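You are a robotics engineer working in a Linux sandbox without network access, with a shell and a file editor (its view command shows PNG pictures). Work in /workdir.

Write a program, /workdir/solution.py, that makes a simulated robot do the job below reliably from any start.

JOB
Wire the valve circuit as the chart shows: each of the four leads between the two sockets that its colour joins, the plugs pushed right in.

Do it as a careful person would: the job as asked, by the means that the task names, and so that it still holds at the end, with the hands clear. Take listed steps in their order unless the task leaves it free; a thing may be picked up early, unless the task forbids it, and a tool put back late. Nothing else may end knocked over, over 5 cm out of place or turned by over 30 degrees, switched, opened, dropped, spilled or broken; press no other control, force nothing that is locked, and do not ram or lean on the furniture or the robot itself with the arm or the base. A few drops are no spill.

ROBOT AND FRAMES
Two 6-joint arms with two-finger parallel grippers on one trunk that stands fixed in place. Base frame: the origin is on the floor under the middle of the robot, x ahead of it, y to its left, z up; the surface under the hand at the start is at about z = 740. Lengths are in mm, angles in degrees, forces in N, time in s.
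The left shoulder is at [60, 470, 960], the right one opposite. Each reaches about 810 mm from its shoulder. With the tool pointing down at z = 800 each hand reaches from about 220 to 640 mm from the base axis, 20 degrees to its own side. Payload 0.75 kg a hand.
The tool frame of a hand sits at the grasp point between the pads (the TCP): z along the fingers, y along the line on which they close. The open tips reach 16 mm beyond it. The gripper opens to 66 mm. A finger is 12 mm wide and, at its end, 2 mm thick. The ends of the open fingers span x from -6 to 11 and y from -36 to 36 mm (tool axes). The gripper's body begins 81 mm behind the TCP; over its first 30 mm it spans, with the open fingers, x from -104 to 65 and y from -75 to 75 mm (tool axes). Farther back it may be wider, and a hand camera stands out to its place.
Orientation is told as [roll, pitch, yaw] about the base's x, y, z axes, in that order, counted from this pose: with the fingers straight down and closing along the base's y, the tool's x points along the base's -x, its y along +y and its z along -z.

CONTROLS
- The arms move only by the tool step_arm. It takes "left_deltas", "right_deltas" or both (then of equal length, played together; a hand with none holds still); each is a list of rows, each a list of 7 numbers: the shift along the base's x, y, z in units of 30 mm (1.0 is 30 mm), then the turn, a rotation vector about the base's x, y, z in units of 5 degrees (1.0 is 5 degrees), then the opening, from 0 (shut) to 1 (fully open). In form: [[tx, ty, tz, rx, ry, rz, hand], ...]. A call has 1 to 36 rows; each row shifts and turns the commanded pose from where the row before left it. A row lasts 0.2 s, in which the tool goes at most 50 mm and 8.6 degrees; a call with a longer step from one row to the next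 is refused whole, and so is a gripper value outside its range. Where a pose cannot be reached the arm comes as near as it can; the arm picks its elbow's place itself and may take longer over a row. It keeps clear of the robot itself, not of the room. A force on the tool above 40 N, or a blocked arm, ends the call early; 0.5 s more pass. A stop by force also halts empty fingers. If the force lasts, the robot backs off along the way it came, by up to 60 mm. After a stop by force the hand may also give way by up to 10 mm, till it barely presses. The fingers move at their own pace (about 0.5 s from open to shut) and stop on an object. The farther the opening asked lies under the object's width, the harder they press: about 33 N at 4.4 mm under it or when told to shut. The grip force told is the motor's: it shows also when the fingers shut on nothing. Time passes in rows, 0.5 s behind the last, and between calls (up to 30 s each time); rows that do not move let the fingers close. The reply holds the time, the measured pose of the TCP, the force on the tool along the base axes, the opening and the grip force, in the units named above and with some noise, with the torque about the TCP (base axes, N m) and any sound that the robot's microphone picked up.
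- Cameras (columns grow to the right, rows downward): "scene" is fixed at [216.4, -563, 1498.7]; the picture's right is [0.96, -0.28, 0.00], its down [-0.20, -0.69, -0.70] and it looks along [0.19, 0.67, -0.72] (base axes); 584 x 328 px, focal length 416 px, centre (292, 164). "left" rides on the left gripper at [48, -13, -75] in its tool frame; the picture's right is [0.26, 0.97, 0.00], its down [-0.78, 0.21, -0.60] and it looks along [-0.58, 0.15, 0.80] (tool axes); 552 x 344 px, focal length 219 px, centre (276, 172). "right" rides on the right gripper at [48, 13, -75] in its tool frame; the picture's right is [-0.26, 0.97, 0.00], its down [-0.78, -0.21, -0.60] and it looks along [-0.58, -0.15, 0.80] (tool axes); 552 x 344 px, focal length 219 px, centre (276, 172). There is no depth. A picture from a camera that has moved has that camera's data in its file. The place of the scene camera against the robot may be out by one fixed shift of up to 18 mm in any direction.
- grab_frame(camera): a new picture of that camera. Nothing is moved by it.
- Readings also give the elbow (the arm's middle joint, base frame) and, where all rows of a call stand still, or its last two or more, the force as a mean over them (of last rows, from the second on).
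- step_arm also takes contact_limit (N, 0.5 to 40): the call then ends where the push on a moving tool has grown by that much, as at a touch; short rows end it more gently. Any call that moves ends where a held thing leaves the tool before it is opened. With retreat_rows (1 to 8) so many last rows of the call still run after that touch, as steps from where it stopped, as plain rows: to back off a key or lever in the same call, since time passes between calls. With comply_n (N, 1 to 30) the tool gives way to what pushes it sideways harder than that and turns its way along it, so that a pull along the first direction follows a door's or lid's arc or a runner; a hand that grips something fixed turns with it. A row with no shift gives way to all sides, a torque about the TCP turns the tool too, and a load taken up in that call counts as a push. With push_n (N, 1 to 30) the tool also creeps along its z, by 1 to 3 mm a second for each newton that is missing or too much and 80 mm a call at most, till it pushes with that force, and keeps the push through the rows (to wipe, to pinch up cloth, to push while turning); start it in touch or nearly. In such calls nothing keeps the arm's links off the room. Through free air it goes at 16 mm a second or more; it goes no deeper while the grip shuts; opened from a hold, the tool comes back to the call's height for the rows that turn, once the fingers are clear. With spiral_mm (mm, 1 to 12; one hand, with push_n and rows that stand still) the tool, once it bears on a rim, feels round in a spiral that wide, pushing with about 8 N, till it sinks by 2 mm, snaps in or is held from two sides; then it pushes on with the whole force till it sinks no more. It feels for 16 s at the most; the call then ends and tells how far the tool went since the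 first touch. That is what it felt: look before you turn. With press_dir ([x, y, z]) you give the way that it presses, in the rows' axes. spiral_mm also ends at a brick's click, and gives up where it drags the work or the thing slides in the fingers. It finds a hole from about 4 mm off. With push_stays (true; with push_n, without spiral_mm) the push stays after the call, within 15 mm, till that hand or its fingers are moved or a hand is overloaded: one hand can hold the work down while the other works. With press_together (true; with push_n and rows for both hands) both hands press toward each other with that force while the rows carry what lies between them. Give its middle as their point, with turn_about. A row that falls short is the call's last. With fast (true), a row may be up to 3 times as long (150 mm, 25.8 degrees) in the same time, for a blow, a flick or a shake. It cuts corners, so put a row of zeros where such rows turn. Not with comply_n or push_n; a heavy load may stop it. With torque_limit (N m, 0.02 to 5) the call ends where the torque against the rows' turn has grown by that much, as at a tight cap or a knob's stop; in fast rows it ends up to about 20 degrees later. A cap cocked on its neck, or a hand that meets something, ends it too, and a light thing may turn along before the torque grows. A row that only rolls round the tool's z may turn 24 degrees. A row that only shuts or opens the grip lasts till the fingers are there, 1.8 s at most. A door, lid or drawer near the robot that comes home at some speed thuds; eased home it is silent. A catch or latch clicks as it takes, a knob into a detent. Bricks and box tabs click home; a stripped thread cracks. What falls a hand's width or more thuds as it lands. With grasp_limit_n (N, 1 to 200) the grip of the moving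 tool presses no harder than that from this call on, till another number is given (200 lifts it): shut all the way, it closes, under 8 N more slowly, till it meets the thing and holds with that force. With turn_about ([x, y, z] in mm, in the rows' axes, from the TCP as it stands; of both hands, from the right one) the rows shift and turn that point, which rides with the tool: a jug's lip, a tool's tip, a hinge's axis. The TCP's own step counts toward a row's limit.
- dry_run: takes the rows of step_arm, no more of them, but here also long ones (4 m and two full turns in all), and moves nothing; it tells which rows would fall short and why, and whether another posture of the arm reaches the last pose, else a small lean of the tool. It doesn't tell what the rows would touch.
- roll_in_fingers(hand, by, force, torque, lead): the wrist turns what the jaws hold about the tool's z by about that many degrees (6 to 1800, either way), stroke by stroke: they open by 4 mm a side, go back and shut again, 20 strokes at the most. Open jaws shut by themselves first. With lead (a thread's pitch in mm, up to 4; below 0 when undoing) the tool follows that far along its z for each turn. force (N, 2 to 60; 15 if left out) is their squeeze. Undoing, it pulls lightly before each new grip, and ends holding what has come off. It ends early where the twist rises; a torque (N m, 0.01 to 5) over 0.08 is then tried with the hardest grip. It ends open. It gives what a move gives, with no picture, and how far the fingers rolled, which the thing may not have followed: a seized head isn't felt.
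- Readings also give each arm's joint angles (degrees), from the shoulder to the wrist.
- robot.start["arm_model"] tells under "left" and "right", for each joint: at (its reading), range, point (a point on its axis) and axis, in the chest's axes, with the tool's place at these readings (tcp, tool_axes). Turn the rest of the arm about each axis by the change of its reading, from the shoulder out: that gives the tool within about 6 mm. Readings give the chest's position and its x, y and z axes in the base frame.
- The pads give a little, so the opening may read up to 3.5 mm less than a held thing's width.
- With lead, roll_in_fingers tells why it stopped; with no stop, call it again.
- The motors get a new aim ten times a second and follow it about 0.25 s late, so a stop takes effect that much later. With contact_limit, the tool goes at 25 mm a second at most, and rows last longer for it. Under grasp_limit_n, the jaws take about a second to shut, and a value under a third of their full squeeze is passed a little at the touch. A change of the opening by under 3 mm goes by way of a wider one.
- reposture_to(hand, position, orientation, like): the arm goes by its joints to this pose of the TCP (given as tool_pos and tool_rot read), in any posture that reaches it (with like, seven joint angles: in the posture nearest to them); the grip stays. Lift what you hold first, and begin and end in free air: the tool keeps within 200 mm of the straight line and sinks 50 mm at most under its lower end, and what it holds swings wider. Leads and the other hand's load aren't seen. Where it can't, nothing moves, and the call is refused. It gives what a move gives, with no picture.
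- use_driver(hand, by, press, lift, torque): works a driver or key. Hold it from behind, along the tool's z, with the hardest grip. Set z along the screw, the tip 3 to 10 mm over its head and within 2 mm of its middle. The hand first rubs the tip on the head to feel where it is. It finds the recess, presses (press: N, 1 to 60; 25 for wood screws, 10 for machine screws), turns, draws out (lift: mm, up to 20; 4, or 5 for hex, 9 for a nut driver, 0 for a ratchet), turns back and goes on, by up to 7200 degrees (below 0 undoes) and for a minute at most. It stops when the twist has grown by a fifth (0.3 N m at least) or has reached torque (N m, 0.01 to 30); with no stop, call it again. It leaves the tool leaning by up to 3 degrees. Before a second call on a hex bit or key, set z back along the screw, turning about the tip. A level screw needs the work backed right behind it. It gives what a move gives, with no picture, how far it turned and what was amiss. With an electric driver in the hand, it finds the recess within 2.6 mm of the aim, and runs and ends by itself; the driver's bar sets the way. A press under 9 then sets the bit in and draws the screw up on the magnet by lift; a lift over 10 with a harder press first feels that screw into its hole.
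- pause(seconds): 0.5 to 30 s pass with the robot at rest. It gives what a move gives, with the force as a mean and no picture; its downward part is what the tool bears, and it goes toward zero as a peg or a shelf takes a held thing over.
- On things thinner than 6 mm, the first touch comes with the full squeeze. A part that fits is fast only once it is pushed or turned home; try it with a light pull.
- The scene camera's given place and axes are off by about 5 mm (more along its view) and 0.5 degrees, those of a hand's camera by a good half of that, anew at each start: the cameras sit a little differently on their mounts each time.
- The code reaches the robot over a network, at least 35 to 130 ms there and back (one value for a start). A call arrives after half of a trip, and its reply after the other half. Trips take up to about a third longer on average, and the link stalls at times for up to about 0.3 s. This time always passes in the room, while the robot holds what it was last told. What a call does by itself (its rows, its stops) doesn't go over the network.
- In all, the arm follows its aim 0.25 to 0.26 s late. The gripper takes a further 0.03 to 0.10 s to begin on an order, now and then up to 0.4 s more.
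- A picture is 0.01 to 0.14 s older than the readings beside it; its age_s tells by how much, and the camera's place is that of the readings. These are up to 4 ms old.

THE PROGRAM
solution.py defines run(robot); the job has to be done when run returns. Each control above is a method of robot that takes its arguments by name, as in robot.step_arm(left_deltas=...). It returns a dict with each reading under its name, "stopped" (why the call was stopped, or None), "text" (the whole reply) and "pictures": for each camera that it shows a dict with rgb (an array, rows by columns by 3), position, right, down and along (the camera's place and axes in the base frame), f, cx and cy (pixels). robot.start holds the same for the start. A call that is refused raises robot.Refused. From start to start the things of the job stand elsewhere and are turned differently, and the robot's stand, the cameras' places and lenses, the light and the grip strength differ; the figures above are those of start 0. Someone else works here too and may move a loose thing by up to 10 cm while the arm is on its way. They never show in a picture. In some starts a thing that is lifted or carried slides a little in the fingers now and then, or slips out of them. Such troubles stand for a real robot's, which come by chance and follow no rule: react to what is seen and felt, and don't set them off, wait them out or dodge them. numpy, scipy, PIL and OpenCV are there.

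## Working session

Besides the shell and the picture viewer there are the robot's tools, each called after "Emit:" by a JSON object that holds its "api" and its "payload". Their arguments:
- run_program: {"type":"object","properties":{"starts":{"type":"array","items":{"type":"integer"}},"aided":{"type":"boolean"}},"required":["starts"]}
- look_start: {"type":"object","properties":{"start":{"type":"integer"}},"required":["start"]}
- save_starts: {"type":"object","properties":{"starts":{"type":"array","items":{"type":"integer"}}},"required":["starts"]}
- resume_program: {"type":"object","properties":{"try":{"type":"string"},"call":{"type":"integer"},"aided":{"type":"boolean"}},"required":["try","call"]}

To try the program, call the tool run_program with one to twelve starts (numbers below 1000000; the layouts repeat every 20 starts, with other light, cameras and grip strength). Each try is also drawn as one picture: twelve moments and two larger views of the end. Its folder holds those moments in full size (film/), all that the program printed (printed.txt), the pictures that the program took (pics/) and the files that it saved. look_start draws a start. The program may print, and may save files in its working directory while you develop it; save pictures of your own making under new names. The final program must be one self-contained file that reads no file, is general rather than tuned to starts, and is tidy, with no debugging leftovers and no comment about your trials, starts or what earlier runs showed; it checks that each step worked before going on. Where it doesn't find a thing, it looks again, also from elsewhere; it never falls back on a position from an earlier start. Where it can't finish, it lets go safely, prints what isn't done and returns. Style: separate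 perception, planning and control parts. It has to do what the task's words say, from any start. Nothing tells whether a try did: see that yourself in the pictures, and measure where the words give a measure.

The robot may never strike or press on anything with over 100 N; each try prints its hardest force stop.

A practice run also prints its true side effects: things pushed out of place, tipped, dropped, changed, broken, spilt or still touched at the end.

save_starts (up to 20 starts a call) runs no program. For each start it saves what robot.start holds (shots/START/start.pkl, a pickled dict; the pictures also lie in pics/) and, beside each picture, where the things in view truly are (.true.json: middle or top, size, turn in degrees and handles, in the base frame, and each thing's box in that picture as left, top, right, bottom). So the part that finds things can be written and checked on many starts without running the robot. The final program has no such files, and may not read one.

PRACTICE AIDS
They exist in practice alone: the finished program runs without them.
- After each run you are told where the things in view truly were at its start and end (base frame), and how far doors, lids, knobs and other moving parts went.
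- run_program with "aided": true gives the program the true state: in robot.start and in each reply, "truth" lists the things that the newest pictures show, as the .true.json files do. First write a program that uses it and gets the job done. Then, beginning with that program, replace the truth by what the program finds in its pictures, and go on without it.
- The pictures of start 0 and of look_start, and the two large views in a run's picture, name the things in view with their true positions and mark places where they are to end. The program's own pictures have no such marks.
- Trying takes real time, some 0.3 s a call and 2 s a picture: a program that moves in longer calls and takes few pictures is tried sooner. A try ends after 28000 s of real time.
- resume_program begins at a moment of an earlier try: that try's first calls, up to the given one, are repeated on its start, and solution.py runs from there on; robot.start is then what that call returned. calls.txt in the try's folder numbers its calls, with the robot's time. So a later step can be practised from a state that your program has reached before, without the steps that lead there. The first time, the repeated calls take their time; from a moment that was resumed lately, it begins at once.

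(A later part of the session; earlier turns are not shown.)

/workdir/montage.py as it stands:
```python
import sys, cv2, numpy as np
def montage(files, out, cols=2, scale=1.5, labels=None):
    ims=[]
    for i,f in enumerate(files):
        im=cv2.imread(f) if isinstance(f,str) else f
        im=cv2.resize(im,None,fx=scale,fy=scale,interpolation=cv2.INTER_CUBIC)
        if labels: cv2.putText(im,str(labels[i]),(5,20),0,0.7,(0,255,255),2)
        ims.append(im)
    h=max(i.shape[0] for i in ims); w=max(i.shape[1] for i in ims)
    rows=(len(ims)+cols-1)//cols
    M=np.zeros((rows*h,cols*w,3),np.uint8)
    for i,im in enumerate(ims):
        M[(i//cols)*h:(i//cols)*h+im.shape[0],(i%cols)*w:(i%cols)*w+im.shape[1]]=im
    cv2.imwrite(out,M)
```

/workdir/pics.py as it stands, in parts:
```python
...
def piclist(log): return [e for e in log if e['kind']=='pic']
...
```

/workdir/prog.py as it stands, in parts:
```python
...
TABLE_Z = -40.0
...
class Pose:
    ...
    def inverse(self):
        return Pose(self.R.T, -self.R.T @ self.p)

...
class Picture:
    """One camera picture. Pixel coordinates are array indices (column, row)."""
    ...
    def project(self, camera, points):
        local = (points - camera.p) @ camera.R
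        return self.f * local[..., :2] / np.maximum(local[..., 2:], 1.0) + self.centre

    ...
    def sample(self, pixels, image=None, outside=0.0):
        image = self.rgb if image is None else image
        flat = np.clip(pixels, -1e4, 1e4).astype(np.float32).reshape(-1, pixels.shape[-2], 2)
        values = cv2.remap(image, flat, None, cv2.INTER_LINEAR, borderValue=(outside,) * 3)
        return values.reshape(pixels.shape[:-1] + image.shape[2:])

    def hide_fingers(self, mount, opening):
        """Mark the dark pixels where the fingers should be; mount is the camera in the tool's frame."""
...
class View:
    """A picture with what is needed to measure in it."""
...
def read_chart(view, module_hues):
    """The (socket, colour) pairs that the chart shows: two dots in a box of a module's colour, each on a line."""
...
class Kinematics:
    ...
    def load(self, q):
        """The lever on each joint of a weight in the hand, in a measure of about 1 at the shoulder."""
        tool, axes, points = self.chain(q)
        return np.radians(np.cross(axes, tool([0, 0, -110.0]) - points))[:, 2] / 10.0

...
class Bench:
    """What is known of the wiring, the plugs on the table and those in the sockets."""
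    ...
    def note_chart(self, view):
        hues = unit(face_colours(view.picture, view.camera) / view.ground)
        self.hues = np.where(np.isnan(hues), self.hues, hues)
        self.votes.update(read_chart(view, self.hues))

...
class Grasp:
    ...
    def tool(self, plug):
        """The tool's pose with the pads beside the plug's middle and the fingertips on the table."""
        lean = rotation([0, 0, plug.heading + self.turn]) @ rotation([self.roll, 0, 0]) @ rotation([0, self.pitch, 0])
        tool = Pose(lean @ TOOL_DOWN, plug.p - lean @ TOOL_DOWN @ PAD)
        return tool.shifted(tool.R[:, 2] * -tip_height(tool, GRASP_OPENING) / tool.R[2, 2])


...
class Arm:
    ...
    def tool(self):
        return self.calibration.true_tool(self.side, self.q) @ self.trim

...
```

```bash
cd /workdir && cat src/e_model.py src/f_plan.py
```

```text
class Kinematics:
    """An arm's six joints, in the base frame."""

    def __init__(self, model, chest):
        self.joints = [i for i, axis in enumerate(model["axis"]) if np.linalg.norm(axis) > 0.5]
        self.zero = np.array(model["at"])[self.joints]
        self.limits = np.array(model["range"])[self.joints]
        self.axes = unit(np.array(model["axis"])[self.joints]) @ chest.R.T
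        self.points = chest(np.array(model["point"])[self.joints])
        self.tool = chest @ Pose(Rotation.from_matrix(np.transpose(model["tool_axes"])).as_matrix(),
                                 np.array(model["tcp"], float))
        self.shoulder, elbow, wrist = self.points[[1, 2, 4]]
        self.wrist = self.tool.inverse()(wrist)
        self.length = np.linalg.norm(elbow - self.shoulder) + np.linalg.norm(wrist - elbow)

    def chain(self, q):
        """Tool pose, and the joints' axes and points."""
        turns = rotation(self.axes * (q - self.zero)[:, None])
        link, axes, points = IDENTITY, [], []
        for turn, axis, point in zip(turns, self.axes, self.points):
            axes.append(link.R @ axis)
            points.append(link(point))
            link = link @ Pose(turn, point - turn @ point)
        return link @ self.tool, np.array(axes), np.array(points)

    def pose(self, q):
        return self.chain(q)[0]

    def jacobian(self, q, point=None):
        """Shift of a point of the tool (mm) and turn of the tool (degrees) per degree of each joint."""
        tool, axes, points = self.chain(q)
        return np.vstack([np.radians(np.cross(axes, (tool.p if point is None else point) - points)).T, axes.T])

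    def load(self, q):
        """The lever on each joint of a weight in the hand, in a measure of about 1 at the shoulder."""
        tool, axes, points = self.chain(q)
        return np.radians(np.cross(axes, tool([0, 0, -110.0]) - points))[:, 2] / 10.0

    def solve(self, goal, q):
        """Joint angles near q for the pose, or None."""
        for _ in range(40):
            tool, axes, points = self.chain(q)
            miss = tool.step_to(goal)
            if np.abs(miss).max() < 0.005:
                return q
            jacobian = np.vstack([np.radians(np.cross(axes, tool.p - points)).T, axes.T])
            step = np.linalg.solve(jacobian.T @ jacobian + 1e-3 * np.eye(6), jacobian.T @ miss)
            q = q + step * min(1.0, 20.0 / np.abs(step).max())
        return None


class Calibration:
    """Kalman estimate of the rail's place and of what the arms' readings leave out.

    Per arm these are the joints' zero errors, their bending under weight, and the camera's seat on the hand.
    """
    ARM_SPREAD = np.r_[1.5, 1.0, 1.0, 4.0, 3.0, 3.0, [0.4] * 2, [1.5] * 2, [3.0] * 3, [0.3] * 3]
    PICTURE_NOISE = np.diag([0.5, 0.5, 0.5, 0.15, 0.15, 0.15]) ** 2

    def __init__(self, kinematics):
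        self.kinematics = kinematics
        self.parts = {"left": slice(4, 20), "right": slice(20, 36)}
        self.state = np.r_[530.0, 0.0, TABLE_HEIGHT - TABLE_Z, 0.0, np.zeros(32)]
        self.covariance = np.diag(np.r_[40.0, 100.0, 0.3, 6.0, self.ARM_SPREAD, self.ARM_SPREAD]) ** 2

    @property
    def rail(self):
        return self._rail(self.state)

    @staticmethod
    def _rail(state):
        return Pose(rotation([0, 0, state[3]]), state[:3])

    def joint_error(self, side, q, state=None):
        errors = (self.state if state is None else state)[self.parts[side]]
        return errors[:6] + np.r_[0, errors[6:10], 0] * self.kinematics[side].load(q)

    def true_tool(self, side, q, state=None):
        state = self.state if state is None else state
        return self._rail(state).inverse() @ self.kinematics[side].pose(q + self.joint_error(side, q, state))

    def true_mount(self, side, mount, state=None):
        return mount.moved((self.state if state is None else state)[self.parts[side]][10:])

    def seat_camera(self, side, shift):
        """Take in how far the camera truly sits from its given place on the hand."""
        index = np.r_[self.parts[side]][10:13]
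        total = self.covariance[np.ix_(index, index)] + 0.4 ** 2 * np.eye(3)
        gain = self.covariance[:, index] @ np.linalg.inv(total)
        self.state = self.state + gain @ (shift - self.state[index])
        self.covariance = self.covariance - gain @ total @ gain.T

    def _camera(self, side, q, mount, state):
        return self.true_tool(side, q, state) @ self.true_mount(side, mount, state)

    def _linearise(self, side, q, mount, state):
        camera = self._camera(side, q, mount, state)
        jacobian = np.zeros((6, len(state)))
        for k in np.r_[:4, self.parts[side]]:
            jacobian[:, k] = camera.step_to(self._camera(side, q, mount, state + 0.01 * np.eye(len(state))[k])) / 0.01
        return camera, jacobian

    def predict(self, side, q, mount):
        """The camera's pose in the rail's frame and its covariance."""
        camera, jacobian = self._linearise(side, q, mount, self.state)
        return camera, jacobian @ self.covariance @ jacobian.T + self.PICTURE_NOISE

    def learn(self, side, q, mount, camera, covariance):
        state = self.state
        for _ in range(3):
            expected, jacobian = self._linearise(side, q, mount, state)
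            total = jacobian @ self.covariance @ jacobian.T + covariance + self.PICTURE_NOISE
            gain = self.covariance @ jacobian.T @ np.linalg.inv(total)
            state = self.state + gain @ (expected.step_to(camera) + jacobian @ (state - self.state))
        self.state = state
        self.covariance = self.covariance - gain @ total @ gain.T



class Bench:
    """What is known of the wiring, the plugs on the table and those in the sockets."""

    def __init__(self):
        self.hues = np.zeros((4, 3))    # of the modules' fronts
        self.votes = Counter()          # (socket, colour), as read from the chart
        self.lying = []
        self.taken = set()

    def note_chart(self, view):
        hues = unit(face_colours(view.picture, view.camera) / view.ground)
        self.hues = np.where(np.isnan(hues), self.hues, hues)
        self.votes.update(read_chart(view, self.hues))

    @property
    def wiring(self):
        """Each socket's colour; None until the chart has shown two sockets for every lead."""
        wiring = {int(socket): colour for (socket, colour), _ in reversed(self.votes.most_common())}
        return wiring if Counter(wiring.values()) == Counter(2 * COLOURS) else None

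    def open_sockets(self, colour):
        return [socket for socket, wanted in self.wiring.items() if wanted == colour and socket not in self.taken]

    def note_plugs(self, view):
        """Bring the list of lying plugs up to date; returns those that this view shows."""
        seen = [plug for colour in COLOURS if self.wiring is None or self.open_sockets(colour)
                for plug in find_plugs(view, colour) if not self._in_socket(view, plug)]
        lying = []
        for colour in COLOURS:
            plugs = [plug for plug in seen if plug.colour == colour]
            for old in (plug for plug in self.lying if plug.colour == colour):
                if all(np.linalg.norm(old.pose.p - new.pose.p) > 20 for new in plugs):
                    in_sight = view.shows(old.pose(np.outer([-35, -15, 0, 15, 25], FORWARD)))
                    old.likeness *= 0.4 if in_sight else 0.97
                    plugs += [old] * int(old.likeness > 0.2)
            count = 2 if self.wiring is None else len(self.open_sockets(colour))
            lying += sorted(plugs, key=lambda plug: -plug.likeness)[:count]
        self.lying = lying
        debug('seen', [(p.colour, p.pose.p[:2].round(), round(p.pose.heading), round(float(p.likeness), 2)) for p in seen])
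        return seen

    def _in_socket(self, view, plug):
        """Whether what looks like a lying plug is one in a socket, on the same line of sight."""
        sight = unit(plug.pose.p - view.camera.p)
        return any(np.linalg.norm(np.cross(plug_in_socket(socket).p - view.camera.p, sight)) < 14
                   for socket in self.taken if self.wiring[socket] == plug.colour)


# ======================================================================================
# Planning
# ======================================================================================

GRASP_OPENING, LOOK_OPENING = 20.0, 30.0
HOVER = 45.0


@dataclass
class Grasp:
    """How a hand takes a lying plug. A negative pitch leans it back; turn 180 takes the plug the other way round."""
    side: str
    pitch: float
    roll: float
    turn: float = 0.0

    def tool(self, plug):
        """The tool's pose with the pads beside the plug's middle and the fingertips on the table."""
        lean = rotation([0, 0, plug.heading + self.turn]) @ rotation([self.roll, 0, 0]) @ rotation([0, self.pitch, 0])
        tool = Pose(lean @ TOOL_DOWN, plug.p - lean @ TOOL_DOWN @ PAD)
        return tool.shifted(tool.R[:, 2] * -tip_height(tool, GRASP_OPENING) / tool.R[2, 2])


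@dataclass
class Step:
    """Take a plug and put it into a socket, or else lay it down on a spot from which it can be plugged in."""
    cost: float
    plug: Plug
    grasp: Grasp
    socket: int
    spot: Pose = None


def tip_height(tool, opening):
    return tool(finger_sections(opening)[:, 0].reshape(-1, 3))[:, 2].min() - TABLE_Z


def between_pads(tool, plug):
    """The plug's pose in the tool's frame once the pads have centred and aligned it."""
    held = tool.inverse() @ plug
    axis = unit(held.R[:, 0] * [1, 0, 1])
    across = LEFT * -np.sign(axis[0])
    return Pose(np.column_stack([axis, across, np.cross(axis, across)]), held.p * [1, 0, 1])


def hand_points(opening):
    """Points on the fingers and on the gripper's body, in the tool's frame."""
    sections = finger_sections(opening)
    fingers = [sections[:, :-1] + share * np.diff(sections, axis=1) for share in np.arange(0, 1, 0.125)]
    body = itertools.product(np.linspace(-104, 65, 9), np.linspace(-75, 75, 7), [-81.0])
    return np.vstack([np.reshape(fingers, (-1, 3)), list(body)])


class Planner:
    """Chooses the order of the plugs, the hand for each and how it leans."""
    PITCHES = {-12.0: 0.0, -20.0: 0.3, -4.0: 0.5, -28.0: 1.2}    # with their costs
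    RELAY_COST = 3.0
    # Boxes round the modules, their fittings and the chart: least and greatest corner.
    FIXED = [[[0, -243, TABLE_Z], [90, 243, FACE_TOP]], [[14, -243, 0], [90, 243, 62]], [[150, -330, 0], [330, 330, 270]]]

    def __init__(self, calibration, bench):
        self.calibration, self.bench = calibration, bench

    def clearance(self, points):
        plugs = [[SOCKETS[socket] - [44, 6, 6], SOCKETS[socket] + [0, 6, 6]] for socket in self.bench.taken]
        least, greatest = np.array(self.FIXED + plugs).transpose(1, 0, 2)[:, :, None]
        return np.linalg.norm(np.maximum(np.maximum(least - points, points - greatest), 0), axis=2).min()

    def strain(self, side, tool):
        """Cost of stretching the arm to a pose; infinite where it is too short."""
        arm = self.calibration.kinematics[side]
        spare = arm.length - np.linalg.norm(self.calibration.rail(tool(arm.wrist)) - arm.shoulder)
        return (max(0.0, 75.0 - spare) / 40.0) ** 2 if spare > 16.0 else np.inf

    def allows(self, side, tool, opening, margin=2.0):
        """Whether the joints' ranges and the things on the table allow a pose."""
        if self.clearance(tool(hand_points(opening))) < margin:
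            return False
        arm = self.calibration.kinematics[side]
        q = arm.solve(self.calibration.rail @ tool, arm.zero)
        return q is not None and bool(np.all((q > arm.limits[:, 0] + [9, 9, 9, 9, 9, 9]) & (q < arm.limits[:, 1] - [9, 3, 9, 9, 9, 9])))

    def _cheapest(self, side, options, opening):
        """Of (cost, tool pose, choice), the cheapest allowed as (cost, choice)."""
        options = [(cost + self.strain(side, tool), tool, choice) for cost, tool, choice in options]
        for cost, tool, choice in sorted(options, key=lambda option: option[0]):
            if np.isfinite(cost) and self.allows(side, tool, opening):
                return cost, choice
        return np.inf, None

    def grasps(self, side, plug, turn=0.0):
        """The best grasp for each pitch that works, with its cost."""
        found = []
        for pitch, cost in self.PITCHES.items():
            grasps = [Grasp(side, pitch, roll, turn) for roll in (0.0, 10.0, -10.0)]
            found.append(self._cheapest(side, [(cost + abs(grasp.roll) / 12, grasp.tool(plug), grasp)
                                               for grasp in grasps], GRASP_OPENING))
        return [option for option in found if option[1] is not None]

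    def roll_for(self, side, held, socket):
        """How far to lean the hand sideways at a socket, with the cost."""
        return self._cheapest(side, [((roll / 22) ** 2, plug_in_socket(socket, roll=roll) @ held.inverse(), roll)
                                     for roll in np.arange(-30.0, 31.0, 10.0)], LOOK_OPENING)

    def direct(self, plug, socket):
        """The cheapest grasp with which one hand takes a plug to a socket, with the cost."""
        options = [(cost + self.roll_for(side, between_pads(grasp.tool(plug), plug), socket)[0], grasp)
                   for side in SIDES for cost, grasp in self.grasps(side, plug)]
        return min(options, key=lambda option: option[0], default=(np.inf, None))

    def crowding(self, spot, plug):
        """Cost of laying a plug on a spot among the other plugs and their leads."""
        cost = 0.0
        ends = spot(np.outer([-60, -25, 0, 30], FORWARD))
        for other in self.bench.lying:
            if other is not plug:
                line = other.pose(np.outer(np.arange(-120, 31, 10), FORWARD))
                distances = np.linalg.norm(ends[1:, None] - line, axis=2).min(axis=0)
                cost += 20.0 * (distances[-6:].min() < 30) + 1.5 * max(0.0, 1 - distances.min() / 25)
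        for socket in self.bench.taken:
            cost += self.burial(socket, spot)
            if self.bench.wiring[socket] == plug.colour and np.linalg.norm(ends[0] - SOCKETS[socket]) > 380:
                cost += 20.0
        return cost

    def spot_for(self, side, held, plug, socket, pick_up=None):
        """Where to lay a held plug so that a hand can take it to the socket, with the cost."""
        spots = [lying_plug(x, y, yaw) for x in (-75, -100, -130, -160, -200) for y in range(-260, 261, 20)
                 for yaw in ((0,) if held.R[0, 0] < 0 else (-60, 60))]
        hands = [hand for hand in SIDES if np.isfinite(self.roll_for(hand, between_pads(
            Grasp(hand, -20.0, 0.0).tool(spots[0]), spots[0]), socket)[0])] or list(SIDES)
        options = []
        for spot in spots:
            onward = min(self.strain(hand, Grasp(hand, -16.0, 0.0).tool(spot)) for hand in hands)
            cost = self.strain(side, spot @ held.inverse()) + onward
            if np.isfinite(cost):
                cost += self.crowding(spot, plug) + np.linalg.norm(spot.p - plug.pose.p) / 400
                options.append((cost, spot))
        for cost, spot in sorted(options, key=lambda option: option[0])[:25]:
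            if self.allows(side, spot @ held.inverse(), LOOK_OPENING) and np.isfinite(self.direct(spot, socket)[0]):
                return cost, spot
        return np.inf, None

    def relay(self, plug, socket):
        """The step that first lays a plug where a hand can take it to the socket."""
        for turn in (0.0, 180.0):
            options = [option for side in SIDES for option in self.grasps(side, plug.pose, turn)]
            for cost, grasp in sorted(options, key=lambda option: option[0])[:3]:
                held = between_pads(grasp.tool(plug.pose), plug.pose)
                more, spot = self.spot_for(grasp.side, held, plug, socket)
                if spot is not None:
                    return Step(self.RELAY_COST + cost + more, plug, grasp, socket, spot)
        return None

    @staticmethod
    def burial(socket, plug):
        """How much a plug in the socket, and the lead that hangs from it, would hinder taking a lying plug."""
        x, y, _ = plug.p - SOCKETS[socket]
        return max(0.0, 1 - abs(y) / 45) * np.interp(x, [-220, -110, -70], [0.5, 2.0, 12.0])

    def next_step(self, setbacks):
        """The cheapest next step, or None; setbacks counts the failures of each colour."""
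        direct = {(plug, socket): self.direct(plug.pose, socket)
                  for plug in self.bench.lying for socket in self.bench.open_sockets(plug.colour)}
        effort = {pair: min(cost, 2 * self.RELAY_COST) + np.linalg.norm(pair[0].pose.p - SOCKETS[pair[1]]) / 300
                  for pair, (cost, _) in direct.items()}

        def rank(pair):
            plug, socket = pair
            mates = [(other, place) for other, place in effort if other.colour == plug.colour]
            together = [effort[a] + effort[b] for a, b in itertools.combinations(mates, 2) if a[0] is not b[0] and a[1] != b[1]]
            own = [effort[pair] + effort[b] for b in mates if b[0] is not plug and b[1] != socket]
            regret = own[0] - min(together) if own else 0.0
            buried = sum(self.burial(socket, other.pose) for other in self.bench.lying if other is not plug)
            return regret + buried + 0.1 * effort[pair] + 2.0 * setbacks[plug.colour] - plug.likeness

        for plug, socket in sorted(direct, key=rank):
            cost, grasp = direct[plug, socket]
            relay = self.relay(plug, socket) if cost > self.RELAY_COST + 1.5 else None
            if relay is not None and relay.cost < cost:
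                return relay
            if grasp is not None and np.isfinite(cost):
                return Step(cost, plug, grasp, socket)
        return None

    def way(self, start, goal, opening, held=None):
        """Poses that lead from start to goal above the plugs, the leads and the modules."""
        points = hand_points(opening)
        points = points if held is None else np.vstack([points, held(np.outer([-26, 0, 32], FORWARD))])
        for height in (45.0, 70.0, 100.0):
            first, last = (pose.shifted(UP * max(0.0, height - pose.p[2])) for pose in (start, goal))
            step = first.step_to(last)
            if all(self.clearance(first.moved(step * share)(points)) > 10 for share in np.linspace(0, 1, 12)):
                break
        return [first] * int(first.p[2] > start.p[2] + 3) + [last] * int(last.p[2] > goal.p[2] + 3) + [goal]
```

```bash
cd /workdir && cat src/g_arm.py src/h_job.py
```

```text
# ======================================================================================
# Control
# ======================================================================================

class Setback(Exception):
    """A step did not work."""


class Arm:
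    """Moves one hand to true poses and looks through its camera.

    A joint comes to rest within SLACK of its aim less its droop, on the side that it came from.
    """
    SLACK = np.array([0.23, 0.8, 0.55, 0.1, 0.15, 0.35])
    DROOP = np.array([0.0, 1.5, 0.5, 2.0, 2.0, 0.0])
    STIFFNESS = np.array([1.6, 2.4, 3.0, 0.9, 2.1, 1.0])    # N m per degree

    def __init__(self, robot, side, calibration):
        self.robot, self.side, self.calibration = robot, side, calibration
        self.kinematics = calibration.kinematics[side]
        self._read(robot.start)
        picture = Picture(robot.start["pictures"][side])
        self.mount = self.kinematics.pose(self.q).inverse() @ picture.read_pose
        self.ground = np.median(picture.rgb, axis=(0, 1))
        self.aim = self._rest_aim(self.q)
        self.grip = self.opening
        self.trim = IDENTITY    # what the last picture adds to the calibrated pose
        self.camera_seated = False

    def _read(self, reply):
        self.opening = reply[f"{self.side}_opening"]
        self.q = np.array(reply[f"{self.side}_joint angles"])[self.kinematics.joints]
        self._refine(tool_pose(reply[f"{self.side}_tool_pos"], reply[f"{self.side}_tool_rot"]))

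    def _refine(self, read_tool):
        q = self.kinematics.solve(read_tool, self.q)
        self.q = self.q if q is None else q

    def _rest_aim(self, q):
        return q + self.DROOP * self.kinematics.load(q)

    @property
    def tool(self):
        return self.calibration.true_tool(self.side, self.q) @ self.trim

    def _jacobian(self, q, point):
        """Motion of a point of the tool per degree of each joint."""
        q = q + self.calibration.joint_error(self.side, q)
        axes = self.calibration.rail.R.T
        return block_diag(axes, axes) @ self.kinematics.jacobian(q, self.kinematics.pose(q)(point))

    def _joints_for(self, goal, near):
        """The joints' readings with the tool truly at the goal."""
        q = self.kinematics.solve(self.calibration.rail @ goal @ self.trim.inverse(), near)
        if q is None:
            raise Setback(f"the {self.side} arm does not reach its goal")
        return q - self.calibration.joint_error(self.side, q)

    def _run(self, aims, stride, learn, opening=None, rest=1):
        """Play straight lines through the aims (joint angles), then learn from where the arm came to rest."""
        self.grip = self.grip if opening is None else opening
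        grip = [min(1.0, self.grip / FULL_OPENING)]
        rows, aim, expected = [], self.aim, self.q
        for target in aims:
            pose = self.kinematics.pose(aim)
            step = pose.step_to(self.kinematics.pose(target))
            count = max(1, int(np.ceil(max(np.linalg.norm(step[:3]) / stride, np.linalg.norm(step[3:]) / 7.5))))
            rows += [list(step / count / np.repeat([30.0, 5.0], 3)) + grip] * count
            for k in range(1, count + 1):
                aim = self.kinematics.solve(pose.moved(step * k / count), aim)
                if aim is None:
                    raise Setback(f"the {self.side} arm cannot follow its path")
                middle = 2 * aim - self._rest_aim(aim)
                expected = np.clip(expected, middle - self.SLACK, middle + self.SLACK)
        rows += [[0.0] * 6 + grip] * rest
        for first in range(0, len(rows), 36):
            reply = self.robot.step_arm(**{f"{self.side}_deltas": rows[first:first + 36]})
            self._read(reply)
            if reply["stopped"]:
                self.aim = self._rest_aim(self.q)
                raise Setback(f"the {self.side} arm was stopped: {reply['stopped']}")
        self.aim = aim + learn * (self.q - expected)

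    def _lead(self, q, start, end):
        """The aim at q that takes up the slack for going from start to end."""
        step = self.kinematics.pose(start).step_to(self.kinematics.pose(end))
        turns = np.linalg.lstsq(self.kinematics.jacobian(q), step, rcond=1e-4)[0]
        return self._rest_aim(q) + self.SLACK * np.clip(turns / 0.2, -1, 1)

    def go(self, *goals, opening=None, stride=30.0):
        """Through free air by way of the goals."""
        path = [self.q]
        for goal in goals:
            path.append(self._joints_for(goal, path[-1]))
        aims = [self._lead(path[0], *path[:2])] + [self._lead(end, start, end) for start, end in zip(path, path[1:])]
        self._run(aims, stride, 1.0, opening)

    def steer(self, goal, point, direction, learn=0.5, opening=None):
        """A short, exact step of a point of the tool along a line of approach, turning no joint against it."""
        jacobian = self._jacobian(self.q, point)
        wanted = np.r_[goal(point) - self.tool(point), self.tool.step_to(goal)[3:]]
        way = np.sign(np.linalg.solve(jacobian, wanted + np.r_[12 * direction, 0, 0, 0]))
        weight = block_diag(np.eye(3) - 0.8 * np.outer(direction, direction), 0.35 * np.eye(3))
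        q = self.q + way * nnls(weight @ jacobian * way, weight @ wanted)[0]
        self._run([self._rest_aim(q) + self.SLACK * way], 5.0, learn, opening)

    def press(self, point, direction, force, advance):
        """Aim so that the soft joints, that much farther on, give a force along the direction alone."""
        jacobian = self._jacobian(self.q, point)
        turns = np.linalg.solve(jacobian, np.r_[direction, 0, 0, 0])
        torque = np.degrees(jacobian[:3].T @ direction) * force / 1000
        aim = self._rest_aim(self.q + advance * turns) + self.SLACK * np.sign(turns) + torque / self.STIFFNESS
        self._run([aim], 5.0, 0.0, rest=2)

    def relax(self):
        """Take all force off the tool without moving it."""
        self._run([self._rest_aim(self.q)], 12.0, 0.0)

    def set_opening(self, opening):
        self._run([], 1.0, 0.0, opening, rest=3)

    def look(self, taken):
        """Take a picture; the rail in it refines the calibration. taken are the sockets with a plug."""
        picture = Picture(self.robot.grab_frame(camera=self.side)["pictures"][self.side])
        self._refine(picture.read_pose @ self.mount.inverse())
        calibration = self.calibration
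        if not self.camera_seated and self.opening > 60:
            seat = fit_fingers(picture, self.mount, self.opening)
            if seat is not None:
                calibration.seat_camera(self.side, seat.p - self.mount.p)
                self.camera_seated = True
        picture.hide_fingers(calibration.true_mount(self.side, self.mount), self.opening)
        prior, spread = calibration.predict(self.side, self.q, self.mount)
        rough = match_sockets(picture, prior, spread) if np.diag(spread)[:3].max() > 3.5 ** 2 else prior
        fit = track_rail(picture, prior, spread, rough, taken) if rough else None
        if fit:
            calibration.learn(self.side, self.q, self.mount, fit.measured, fit.covariance)
        mount = calibration.true_mount(self.side, self.mount)
        if fit:
            self.trim = calibration.true_tool(self.side, self.q).inverse() @ fit.camera @ mount.inverse()
        debug('look', self.side, fit and (fit.edges, prior.step_to(fit.camera), self.trim.p))
        camera = self.tool @ mount
        ground = table_colour(picture, camera)
        self.ground = self.ground if ground is None else ground
        return record(View(picture, camera, self.tool, self.ground, fit is not None))


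class Wiring:
    """The job: look, then take one plug after the other to its socket, then check them all."""
    MOST_STEPS = 45
    SEATED = PIN_LENGTH - 1.5
    # Where to try the pin, (y, z) from where the socket should be.
    TRIES = ((0.0, 0.0), (0.0, 0.0), (0.0, -2.0), (0.0, 2.0), (2.0, 0.0), (-2.0, 0.0))

    def __init__(self, robot):
        chest = Pose(np.transpose(robot.start["chest axes"]), np.array(robot.start["chest position"]))
        self.calibration = Calibration({side: Kinematics(robot.start["arm_model"][side], chest) for side in SIDES})
        self.arms = {side: Arm(robot, side, self.calibration) for side in SIDES}
        self.bench = Bench()
        self.planner = Planner(self.calibration, self.bench)
        self.arm = self.arms["right"]    # the one that may be over the table
        self.held = None                 # the plug's pose in its tool's frame
        self.setbacks = Counter()

    # ---- moving and looking

    def from_base(self, position, angles):
        return self.calibration.rail.inverse() @ tool_pose(position, angles)

    def travel(self, goal, opening=None):
        self.arm.go(*self.planner.way(self.arm.tool, goal, max(self.arm.opening, opening or 0), self.held), opening=opening)

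    def park(self):
        self.travel(self.from_base([280, SIDES[self.arm.side] * 380, 1000], [0, 0, 0]))

    def use(self, side):
        if side != self.arm.side:
            self.park()
            self.arm = self.arms[side]

    def look(self):
        return self.arm.look(self.bench.taken)

    def view_from(self, x, y, z, pitch, side=None):
        """Look with open fingers from a place, or from as near to it as a hand gets."""
        side = side or ("left" if self.calibration.rail([x, y, z])[1] > 0 else "right")
        pose = tool_pose([x, y, z], [0, pitch, 0])
        while self.planner.strain(side, pose) > 1.5:
            pose = pose.shifted(10 * SIDES[side] * LEFT - 5 * FORWARD)
        self.use(side)
        self.travel(pose, FULL_OPENING)
        return self.look()

    def survey(self):
        """Find the rail with each hand's camera, then read the chart."""
        for side, sign in SIDES.items():
            self.use(side)
            for x, y, z, pitch in ((300, 100, 880, -45), (300, 0, 900, -40), (300, 220, 900, -40), (260, 100, 960, -30)):
                self.travel(self.from_base([x, sign * y, z], [0, pitch, 0]), FULL_OPENING)
                view = self.look()
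                if view.on_rail:
                    break
            else:
                raise Setback(f"the {side} camera does not find the modules")
            self.bench.note_chart(view)
            self.bench.note_plugs(view)
            self.bench.note_chart(self.view_from(-130, sign * 80, 80, -50, side))
            self.bench.note_plugs(self.view_from(-190, sign * 170, 90, -15, side))
        for y in (0, -70, -140, -210, 70, 140, 210):
            if self.bench.wiring is None:
                self.bench.note_chart(self.view_from(-120, y, 90, -55))
        if self.bench.wiring is None:
            raise Setback("the chart cannot be read")
        debug('wiring', sorted(self.bench.wiring.items()), self.calibration.state)

    def search(self):
        """Look over the table until every plug that is still to go in has been found."""
        sign = SIDES[self.arm.side]
        places = [(x, way * y) for way in (sign, -sign) for x, y in ((-180, 60), (-160, 240), (-290, 120))]
        for x, y in places:
            self.bench.note_plugs(self.view_from(x, y, 90, -12))
            if len(self.bench.lying) == len(SOCKETS) - len(self.bench.taken):
                break

    # ---- handling a plug

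    def pick(self, plug, grasp):
        """Take up a lying plug and lift it; False if it does not lie as planned."""
        self.use(grasp.side)
        arm = self.arm
        self.travel(grasp.tool(plug.pose).shifted(HOVER * UP), LOOK_OPENING)
        seen = [new for new in self.bench.note_plugs(self.look()) if new.colour == plug.colour
                and np.all(np.abs(plug.pose.step_to(new.pose)[[0, 1, 5]]) < [10, 10, 12])]
        if not seen:
            self.bench.lying = [other for other in self.bench.lying if other is not plug]
            return False
        plug, pose = seen[0], seen[0].pose
        arm.steer(grasp.tool(pose).shifted(25 * UP), PAD, -UP)
        for height in (13, -4):
            fit = fit_plug(self.look(), plug.colour, pose, LYING_SPREAD, 5.0) if height > 0 else None
            if height > 0 and (fit is None or fit.share < 0.3):
                raise Setback(f"the {plug.colour} plug is no longer under the hand")
            pose = fit.pose if fit else pose
            arm.steer(grasp.tool(pose).shifted(height * UP), PAD, -UP, 0.5 * (height > 0), GRASP_OPENING)
            debug('down', height, grasp.tool(pose).step_to(arm.tool))
        view = self.look()
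        fit = fit_plug(view, plug.colour, pose, LYING_SPREAD / 4, 4.0)
        debug('tips', tip_height(view.tool, arm.opening), fit and (pose.step_to(fit.pose), fit.share))
        if tip_height(view.tool, arm.opening) > 4.5:
            raise Setback(f"the fingers do not get down beside the {plug.colour} plug")
        pose = fit.pose if fit is not None and fit.share > 0.3 else pose
        arm.set_opening(0.0)
        debug('shut', arm.opening)
        if not 10.0 < arm.opening < 13.2:
            raise Setback(f"the fingers do not close on the {plug.colour} plug alone")
        self.held = between_pads(view.tool, lying_plug(*pose.p[:2], pose.heading))
        self.bench.lying = [other for other in self.bench.lying if other is not plug]
        arm.go(arm.tool.shifted(15 * UP - 8 * FORWARD), stride=15.0)
        return True

    def check_held(self, colour):
        """Look whether the plug is still in the fingers, and follow it if it has slid."""
        held = fit_held_plug(self.look(), colour, self.held) if self.arm.opening > 9.0 else None
        if held is None:
            raise Setback(f"the {colour} plug does not sit in the fingers")
        if np.linalg.norm(held(PIN_TIP) - self.held(PIN_TIP)) > 1.6 or np.abs(self.held.step_to(held)).max() > 3.5:
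            debug('SLID')
            self.held = between_pads(IDENTITY, held)

    def lay_down(self, spot):
        goal = spot @ self.held.inverse()
        goal = goal.shifted(UP * max(0.0, -tip_height(goal, 2 * PLUG_RADIUS)))
        self.travel(goal.shifted(20 * UP))
        for height in (8, -3):
            self.arm.steer(goal.shifted(height * UP), PAD, -UP, 0.0)
        self.let_go()

    def let_go(self):
        """Open the fingers and draw them off the plug."""
        self.arm.relax()
        self.arm.set_opening(LOOK_OPENING)
        self.held = None
        tool = self.arm.tool
        self.arm.go(tool.shifted(-22 * tool.R[:, 2] - 3 * FORWARD), tool.shifted(50 * UP - 30 * FORWARD), stride=15.0)

    def pin(self, socket):
        """Where the held plug's tip is from the socket's mouth."""
        return (self.arm.tool @ self.held)(PIN_TIP) - SOCKETS[socket]

    def push_home(self, socket):
        """Push ever harder while the pin goes in; False if it only bears on the front."""
        tip, before = self.held(PIN_TIP), -np.inf
        for force, least in ((6, 0.9), (10, 3.0), (13, 3.0), (16, 3.0), (19, 3.0), (22, 3.0)):
            depth = self.pin(socket)[0]
            self.arm.press(tip, FORWARD, force, 2.0 if depth < 3 else np.clip(PIN_LENGTH - depth, 0.0, 8.0))
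            depth = self.pin(socket)[0]
            debug('press', force, self.pin(socket))
            if depth < least:
                return False
            if depth > self.SEATED and depth < before + 0.7 and force >= 13:
                break
            before = depth
        return True

    def insert(self, socket, colour):
        arm = self.arm
        roll = self.planner.roll_for(arm.side, self.held, socket)[1] or 0.0

        def goal(depth, offset=(0.0, 0.0)):
            return plug_in_socket(socket, depth, roll).shifted(np.r_[0.0, offset]) @ self.held.inverse()

        self.travel(goal(-45))
        self.check_held(colour)
        for offset in self.TRIES:
            arm.go(goal(-22, offset))
            self.check_held(colour)
            tip = self.held(PIN_TIP)
            for depth in (-14, -8, -4, -3, -2):
                arm.steer(goal(depth, offset), tip, FORWARD)
                debug('steer', depth, self.pin(socket))
                if depth >= -4 and np.linalg.norm(self.pin(socket)[1:] - offset) < 0.9:
                    break
            arm.steer(goal(2, offset), tip, FORWARD, 0.0)
            debug('touch', self.pin(socket))
            if self.push_home(socket):
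                self.bench.taken.add(socket)
                self.let_go()
                return
            debug('MISS')
            arm.relax()
            arm.go(arm.tool.shifted(-35 * FORWARD), stride=12.0)
        raise Setback(f"the {colour} plug does not find its socket")

    def push_again(self, socket, depth):
        """Take hold of a plug that is not right in and push it home."""
        plug = plug_in_socket(socket, depth)
        model = lying_plug(0, 0, 0)
        held = between_pads(Grasp("left", -20.0, 0.0).tool(model), model).shifted([-3.0, 0.0, -3.0])
        _, side, roll = min((cost, side, roll) for side in SIDES for cost, roll in [self.planner.roll_for(side, held, socket)])
        self.use(side)
        goal = plug_in_socket(socket, depth, roll) @ held.inverse()
        down = goal.R[:, 2]
        self.travel(goal.shifted(-45 * down), LOOK_OPENING)
        self.look()
        for height in (25, 12, 0):
            self.arm.steer(goal.shifted(-height * down), PAD, down)
        self.arm.set_opening(0.0)
        if 10.0 < self.arm.opening < 13.2:
            self.held = between_pads(self.arm.tool, plug)
            self.push_home(socket)
        self.let_go()

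    def secure(self, socket, view):
        """See that the socket's plug is right in, looking again and pushing again as needed."""
        colour = self.bench.wiring[socket]
        for x, y in ((-70, 0), (-90, 25), (-90, -25), (-70, 0), (None, None)):
            depth = plug_depth(view, colour, socket) if view.on_rail else None
            debug('depth', socket, colour, depth)
            if depth is not None and depth > self.SEATED:
                return
            if depth is not None:
                self.push_again(socket, depth)
            if x is not None:
                view = self.view_from(x, SOCKET_Y[socket] + y, 50, -20)
        if depth is None:
            self.bench.taken.discard(socket)
        raise Setback(f"the {colour} plug is not seen right in its socket")

    # ---- the whole job

    def do(self, step):
        colour = step.plug.colour
        debug('STEP', colour, step.plug.pose.p[:2], round(step.plug.pose.heading), step.grasp, step.socket, round(step.cost, 1), step.spot and step.spot.p)
        try:
            if not self.pick(step.plug, step.grasp):
                return
            if step.spot is None:
                self.insert(step.socket, colour)
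            else:
                self.travel(step.spot.shifted(40 * UP) @ self.held.inverse())
                self.lay_down(step.spot)
        except Setback:
            self.setbacks[colour] += 1
            self.free_hand(step)
            raise
        view = self.look()
        self.bench.note_plugs(view)
        if step.spot is None:
            self.secure(step.socket, view)

    def free_hand(self, step):
        """After a setback: lay down what the hand still holds, and draw back."""
        if self.held is not None and self.arm.opening > 3.0:
            self.held = between_pads(step.grasp.tool(step.plug.pose), step.plug.pose)
            spot = self.planner.spot_for(self.arm.side, self.held, step.plug, step.socket)[1]
            self.lay_down(spot or step.plug.pose)
        else:
            self.let_go()
        self.bench.note_plugs(self.look())

    def inspect(self):
        """Look at all the plugs once more."""
        for module in sorted(range(4), key=lambda m: -SIDES[self.arm.side] * MODULE_Y[m]):
            for socket in (2 * module, 2 * module + 1):
                if socket % 2 == 0:
                    view = self.view_from(-80, MODULE_Y[module], 50, -25)
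                self.secure(socket, view)

    def run(self):
        """Returns whether every plug was seen right in."""
        self.survey()
        for _ in range(self.MOST_STEPS):
            try:
                if len(self.bench.taken) == len(SOCKETS):
                    self.inspect()
                    return True
                step = self.planner.next_step(self.setbacks)
                if step is None:
                    self.search()
                else:
                    self.do(step)
            except Setback as setback:
                print(f"Setback: {setback}.")
        return False


def run(robot):
    job = Wiring(robot)
    try:
        done = job.run()
    except (Setback, robot.Refused) as reason:
        print(f"Giving up: {reason}.")
        done = False
    job.park()
    print("All eight plugs are right in." if done else f"Not done: sockets {sorted(set(range(8)) - job.bench.taken)}")
```

```bash
cd /workdir && cat rec.py build.py pics.py replay.py t_chart.py
```

```text
"""dev wrapper: records all calls and replies"""
import pickle,numpy as np,time
np.set_printoptions(precision=1,suppress=True,linewidth=220)
class Rec:
    def __init__(s,robot):
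        s.r=robot; s.start=robot.start; s.Refused=robot.Refused; s.log=[dict(robot.start,kind='start')]; s.st=dict(robot.start); s.tag=''; s.n=0; s.lines=[]
    def __getattr__(s,name):
        f=getattr(s.r,name)
        def call(**kw):
            out=f(**kw); s.n+=1
            if name=='grab_frame':
                e=dict(s.st,kind='pic',cam=kw['camera'],tag=s.tag,n=s.n); e.update(pictures=out['pictures'],truth=out.get('truth')); s.log.append(e)
            else:
                s.log.append(dict(out,kind='move',name=name,args=kw,tag=s.tag,n=s.n))
                if name!='dry_run': s.st.update(out)
            return out
        return call
    def note(s,**kw): s.log[-1].update(kw)
    def say(s,t):
        line=f"[{s.n} p{sum(e['kind']=='pic' for e in s.log)-1} t{s.st['time_s']:.0f}] {t}"; s.lines.append(line)
    def save(s):
        pickle.dump(s.log,open('log.pkl','wb')); open('debug.txt','w').write('\n'.join(s.lines)+'\n')
import glob,sys,re
def source(): return ''.join(open(f).read() for f in sorted(glob.glob('/workdir/src/*.py')))
DEV='''

# ---- DEV
REC=None
def _fmt(a):
    if isinstance(a,(list,tuple)): return '('+' '.join(_fmt(x) for x in a)+')'
    if isinstance(a,(float,np.floating)): return '%.2f'%a
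    return str(a)
def debug(*a):
    if REC is not None: REC.say(' '.join(_fmt(x) for x in a))
def record(view):
    if REC is not None: REC.note(camera=(view.camera.R,view.camera.p),tool=(view.tool.R,view.tool.p),ground=view.ground,on_rail=view.on_rail)
    return view
'''
SOL='''import sys; sys.path.insert(0,'/workdir')
import traceback
from rec import Rec
%s
_run=run
def run(robot):
    global REC
    REC=Rec(robot)
    try: _run(REC)
    except Exception: traceback.print_exc(file=sys.stdout); REC.say(traceback.format_exc())
    REC.save()
'''
if __name__=='__main__':
    open('/workdir/prog.py','w').write(source()+DEV)
    if 'dev' in sys.argv: open('/workdir/solution.py','w').write(SOL%(source().replace('print(f"Setback: {setback}.")','print(f"Setback: {setback}."); debug("SETBACK",setback)')+DEV))
import sys,pickle,glob,cv2,numpy as np
from montage import montage
def rundir(run):
    run=str(run); a=run.split('_')
    return glob.glob(f'/workdir/runs/{int(a[0]):03d}_'+(f'start{a[1]}' if len(a)>1 else '*'))[0]
def load(run): return pickle.load(open(rundir(run)+'/log.pkl','rb'))
def piclist(log): return [e for e in log if e['kind']=='pic']
def upright(e): 
    im=e['pictures'][e['cam']]['rgb']
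    return np.ascontiguousarray(im[::-1,::-1,::-1] if e['cam']!='scene' else im[...,::-1])
if __name__=='__main__':
    P=piclist(load(sys.argv[1])); idx=eval(sys.argv[2]) if len(sys.argv)>2 and sys.argv[2]!='all' else range(len(P))
    cols=int(sys.argv[3]) if len(sys.argv)>3 else 3; sc=float(sys.argv[4]) if len(sys.argv)>4 else 1.0
    montage([upright(P[i]) for i in idx],'/workdir/view/p.png',cols,sc,[f"{i} {P[i]['tag']}" for i in idx])
from pics import *
import prog
from prog import *
np.set_printoptions(precision=1,suppress=True,linewidth=220)
def calibrated(run,order=None):
    """views of all hand pictures of a run with the final calibration"""
    L=load(run); P=piclist(L); chest=Pose(np.transpose(L[0]['chest axes']),np.array(L[0]['chest position']))
    K={k:Kinematics(L[0]['arm_model'][k],chest) for k in SIDES}; cal=Calibration(K); D={}; seated=set()
    idx=[i for i in (order or [])]+[i for i in range(len(P)) if i not in (order or []) and P[i]['cam']!='scene']
    for i in idx:
        e=P[i]; k=e['cam']; pic=Picture(e['pictures'][k])
        mount=K[k].pose(K[k].solve(Pose(tool_rotation(*L[0][k+'_tool_rot']),np.array(L[0][k+'_tool_pos'])),K[k].zero)).inverse()@Picture(L[0]['pictures'][k]).read_pose
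        q=K[k].solve(pic.read_pose@mount.inverse(),np.array(e[k+'_joint angles'])[K[k].joints])
        if q is None: continue
        if k not in seated and e[k+'_opening']>60:
            seat=fit_fingers(pic,mount,e[k+'_opening'])
            if seat: cal.seat_camera(k,seat.p-mount.p); seated.add(k)
        pic.hide_fingers(cal.true_mount(k,mount),e[k+'_opening'])
        prior,spread=cal.predict(k,q,mount); wide=np.sqrt(np.diag(spread))[:3].max()>3
        m=match_sockets(pic,prior,spread) if wide else prior
        fit=track_rail(pic,prior,spread,m) if m else None
        if fit: cal.learn(k,q,mount,fit.measured,fit.covariance)
        D[i]=(pic,q,mount,k)
    V={}
    for i,(pic,q,mount,k) in sorted(D.items()):
        prior,spread=cal.predict(k,q,mount); fit=track_rail(pic,prior,spread); cam=cal.rail@(fit.camera if fit else prior)
        V[i]=View(pic,cam,cam@cal.true_mount(k,mount).inverse(),fit)
    return L,P,cal,V
from replay import *
ims=[]
for run in ('7_0','7_2','7_9'):
    L,P,cal,V=calibrated(run,[1,17,3,19,6,22])
    print(cal.rail.p,[ (t['centre'],t['yaw']) for e in P for t in e['truth'] if 'chart' in t['name']][:1])
    for i in (1,3,19):
        v=V[i]; u,w=np.meshgrid(np.arange(280,-280,-1.),np.arange(330,60,-1.)); t=np.radians(25)
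        pts=np.stack([110+w*np.sin(t),u,-40+w*np.cos(t)],-1)
        ims.append(v.picture.sample(v.picture.project(v.camera,cal.rail(pts))).astype(np.uint8)[...,::-1].copy())
    print(face_colours(V[1].picture,cal.rail.inverse()@V[1].camera))
montage(ims,'view/z.png',3,1.0)
```

```bash
cd /workdir && cat > replay.py <<'EOF'
from pics import *
import prog
from prog import *
np.set_printoptions(precision=1,suppress=True,linewidth=220)
def views(run):
    L=load(run); P=piclist(L); V={}
    for i,e in enumerate(P):
        if 'camera' not in e: continue
        k=e['cam']; pic=Picture(e['pictures'][k]); cam=Pose(*e['camera']); tool=Pose(*e['tool'])
        pic.hide_fingers(tool.inverse()@cam,e[k+'_opening'])
        V[i]=View(pic,cam,tool,e['ground'],e['on_rail'])
    return L,P,V
def flat_chart(v):
    y, up = np.meshgrid(np.arange(380.0, -380.0, -1.0), np.arange(350.0, 110.0, -1.0))
    lean = np.radians(25.0)
    plane = np.stack([110 + up * np.sin(lean), y, TABLE_Z + up * np.cos(lean)], axis=-1)
    return v.picture.sample(v.picture.project(v.camera, plane))
EOF
cat > t_chart.py <<'EOF'
from replay import *
import sys
L,P,V=views(sys.argv[1]); idx=eval(sys.argv[2])
b=Bench(); ims=[]
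for i in idx:
    v=V[i]; b.note_chart(v); print(i,v.ground,read_chart(v,b.hues)); print(np.round(b.hues*100))
    ims.append(flat_chart(v).astype(np.uint8)[...,::-1].copy())
print(b.votes,b.wiring)
montage(ims,'view/z.png',2,1.0)
EOF
python3 build.py && python3 t_chart.py 13 "[0,1,3,4,6,7,8,10]"
```

```text
0 [180.2 183.6 172.4] [(np.int64(2), 'red'), (np.int64(3), 'black')]
[[58. 58. 58.]
 [73. 64. 24.]
 [54. 57. 62.]
 [84. 48. 26.]]
1 [172.4 176.1 163.7] [(np.int64(2), 'red'), (np.int64(3), 'black')]
[[58. 58. 58.]
 [73. 64. 24.]
 [54. 57. 62.]
 [85. 48. 23.]]
3 [144.6 145.8 138.6] [(np.int64(6), 'black'), (np.int64(7), 'green')]
[[58. 58. 58.]
 [73. 64. 23.]
 [54. 57. 62.]
 [85. 48. 24.]]
4 [145.7 145.1 138. ] [(np.int64(6), 'black'), (np.int64(7), 'green')]
[[57. 58. 58.]
 [73. 65. 23.]
 [54. 58. 62.]
 [84. 48. 25.]]
6 [172.1 175.4 163.3] [(np.int64(2), 'red'), (np.int64(3), 'black')]
[[54. 56. 63.]
 [73. 64. 23.]
 [54. 57. 62.]
 [84. 48. 24.]]
7 [166.  169.3 157.4] [(np.int64(2), 'red'), (np.int64(3), 'black')]
[[48. 56. 68.]
 [73. 64. 24.]
 [54. 57. 62.]
 [84. 48. 25.]]
8 [147.2 147.8 140.7] [(np.int64(6), 'black'), (np.int64(7), 'green')]
[[48. 56. 68.]
 [73. 65. 22.]
 [54. 57. 61.]
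 [85. 48. 24.]]
10 [172.3 176.3 163.9] [(np.int64(2), 'red'), (np.int64(3), 'black')]
[[58. 58. 58.]
 [73. 63. 24.]
 [54. 57. 62.]
 [85. 48. 23.]]
Counter({(np.int64(2), 'red'): 5, (np.int64(3), 'black'): 5, (np.int64(6), 'black'): 3, (np.int64(7), 'green'): 3}) None
```

View /workdir/view/z.png

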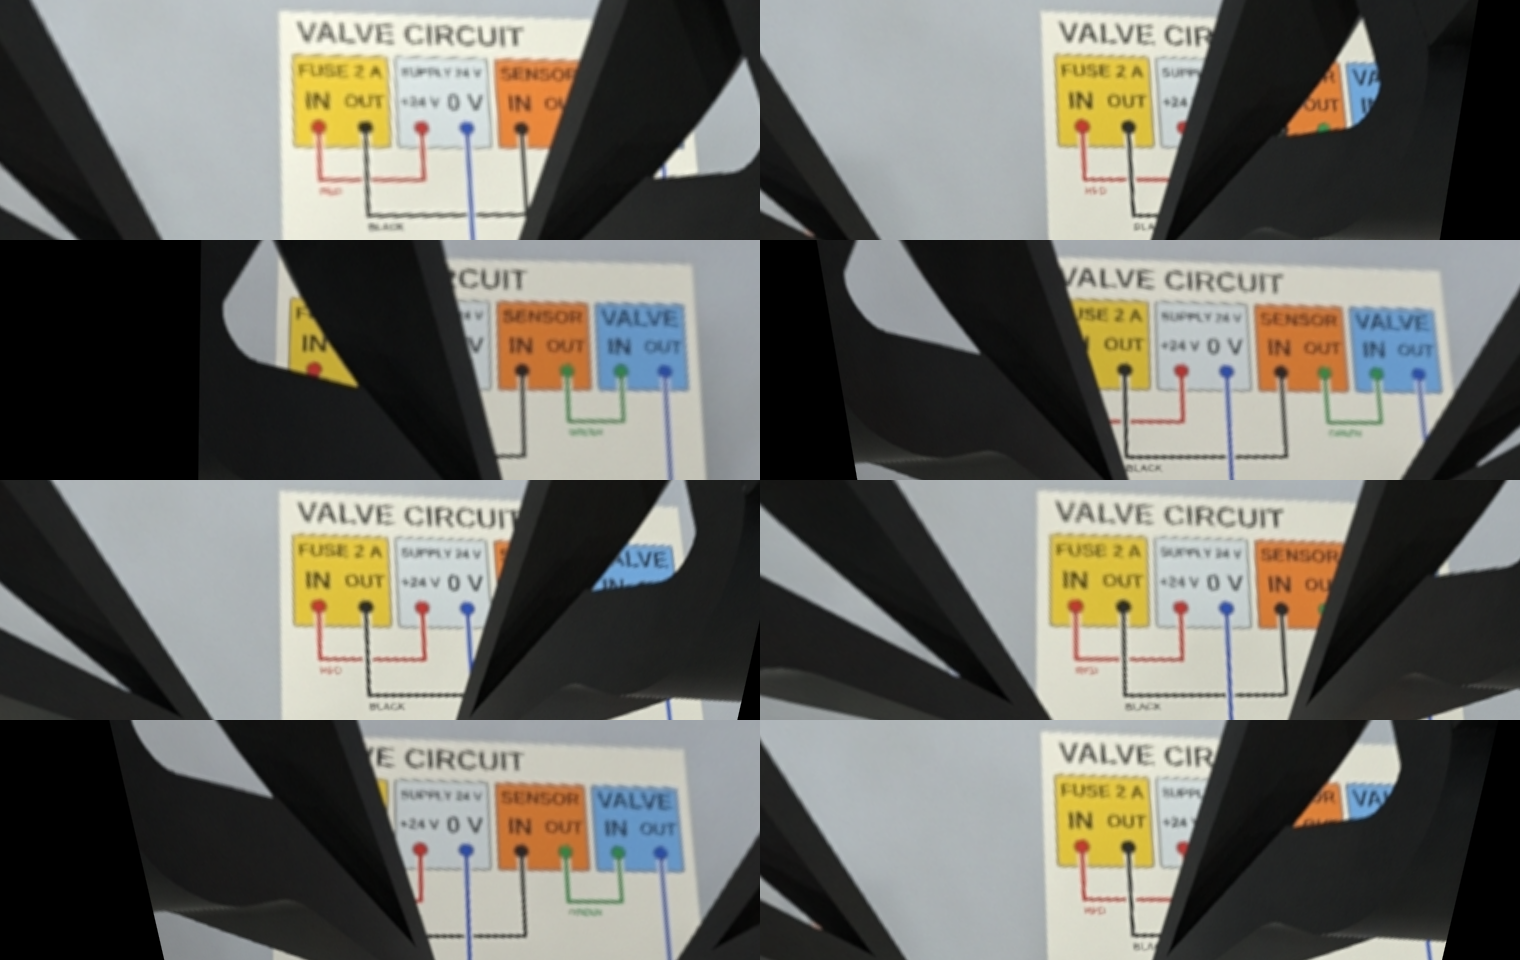

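```bash
cd /workdir && python3 pics.py 13 "[0,1,3,4]" 2 1.3 && cat shots/0/*scene*.true.json 2>/dev/null | head -c 1500; ls shots/0 shots/0/pics
```

```text
shots/0:
pics
start.pkl

shots/0/pics:
000_left.json
000_left.png
000_left.true.json
000_right.json
000_right.png
000_right.true.json
000_scene.json
000_scene.png
000_scene.true.json
```

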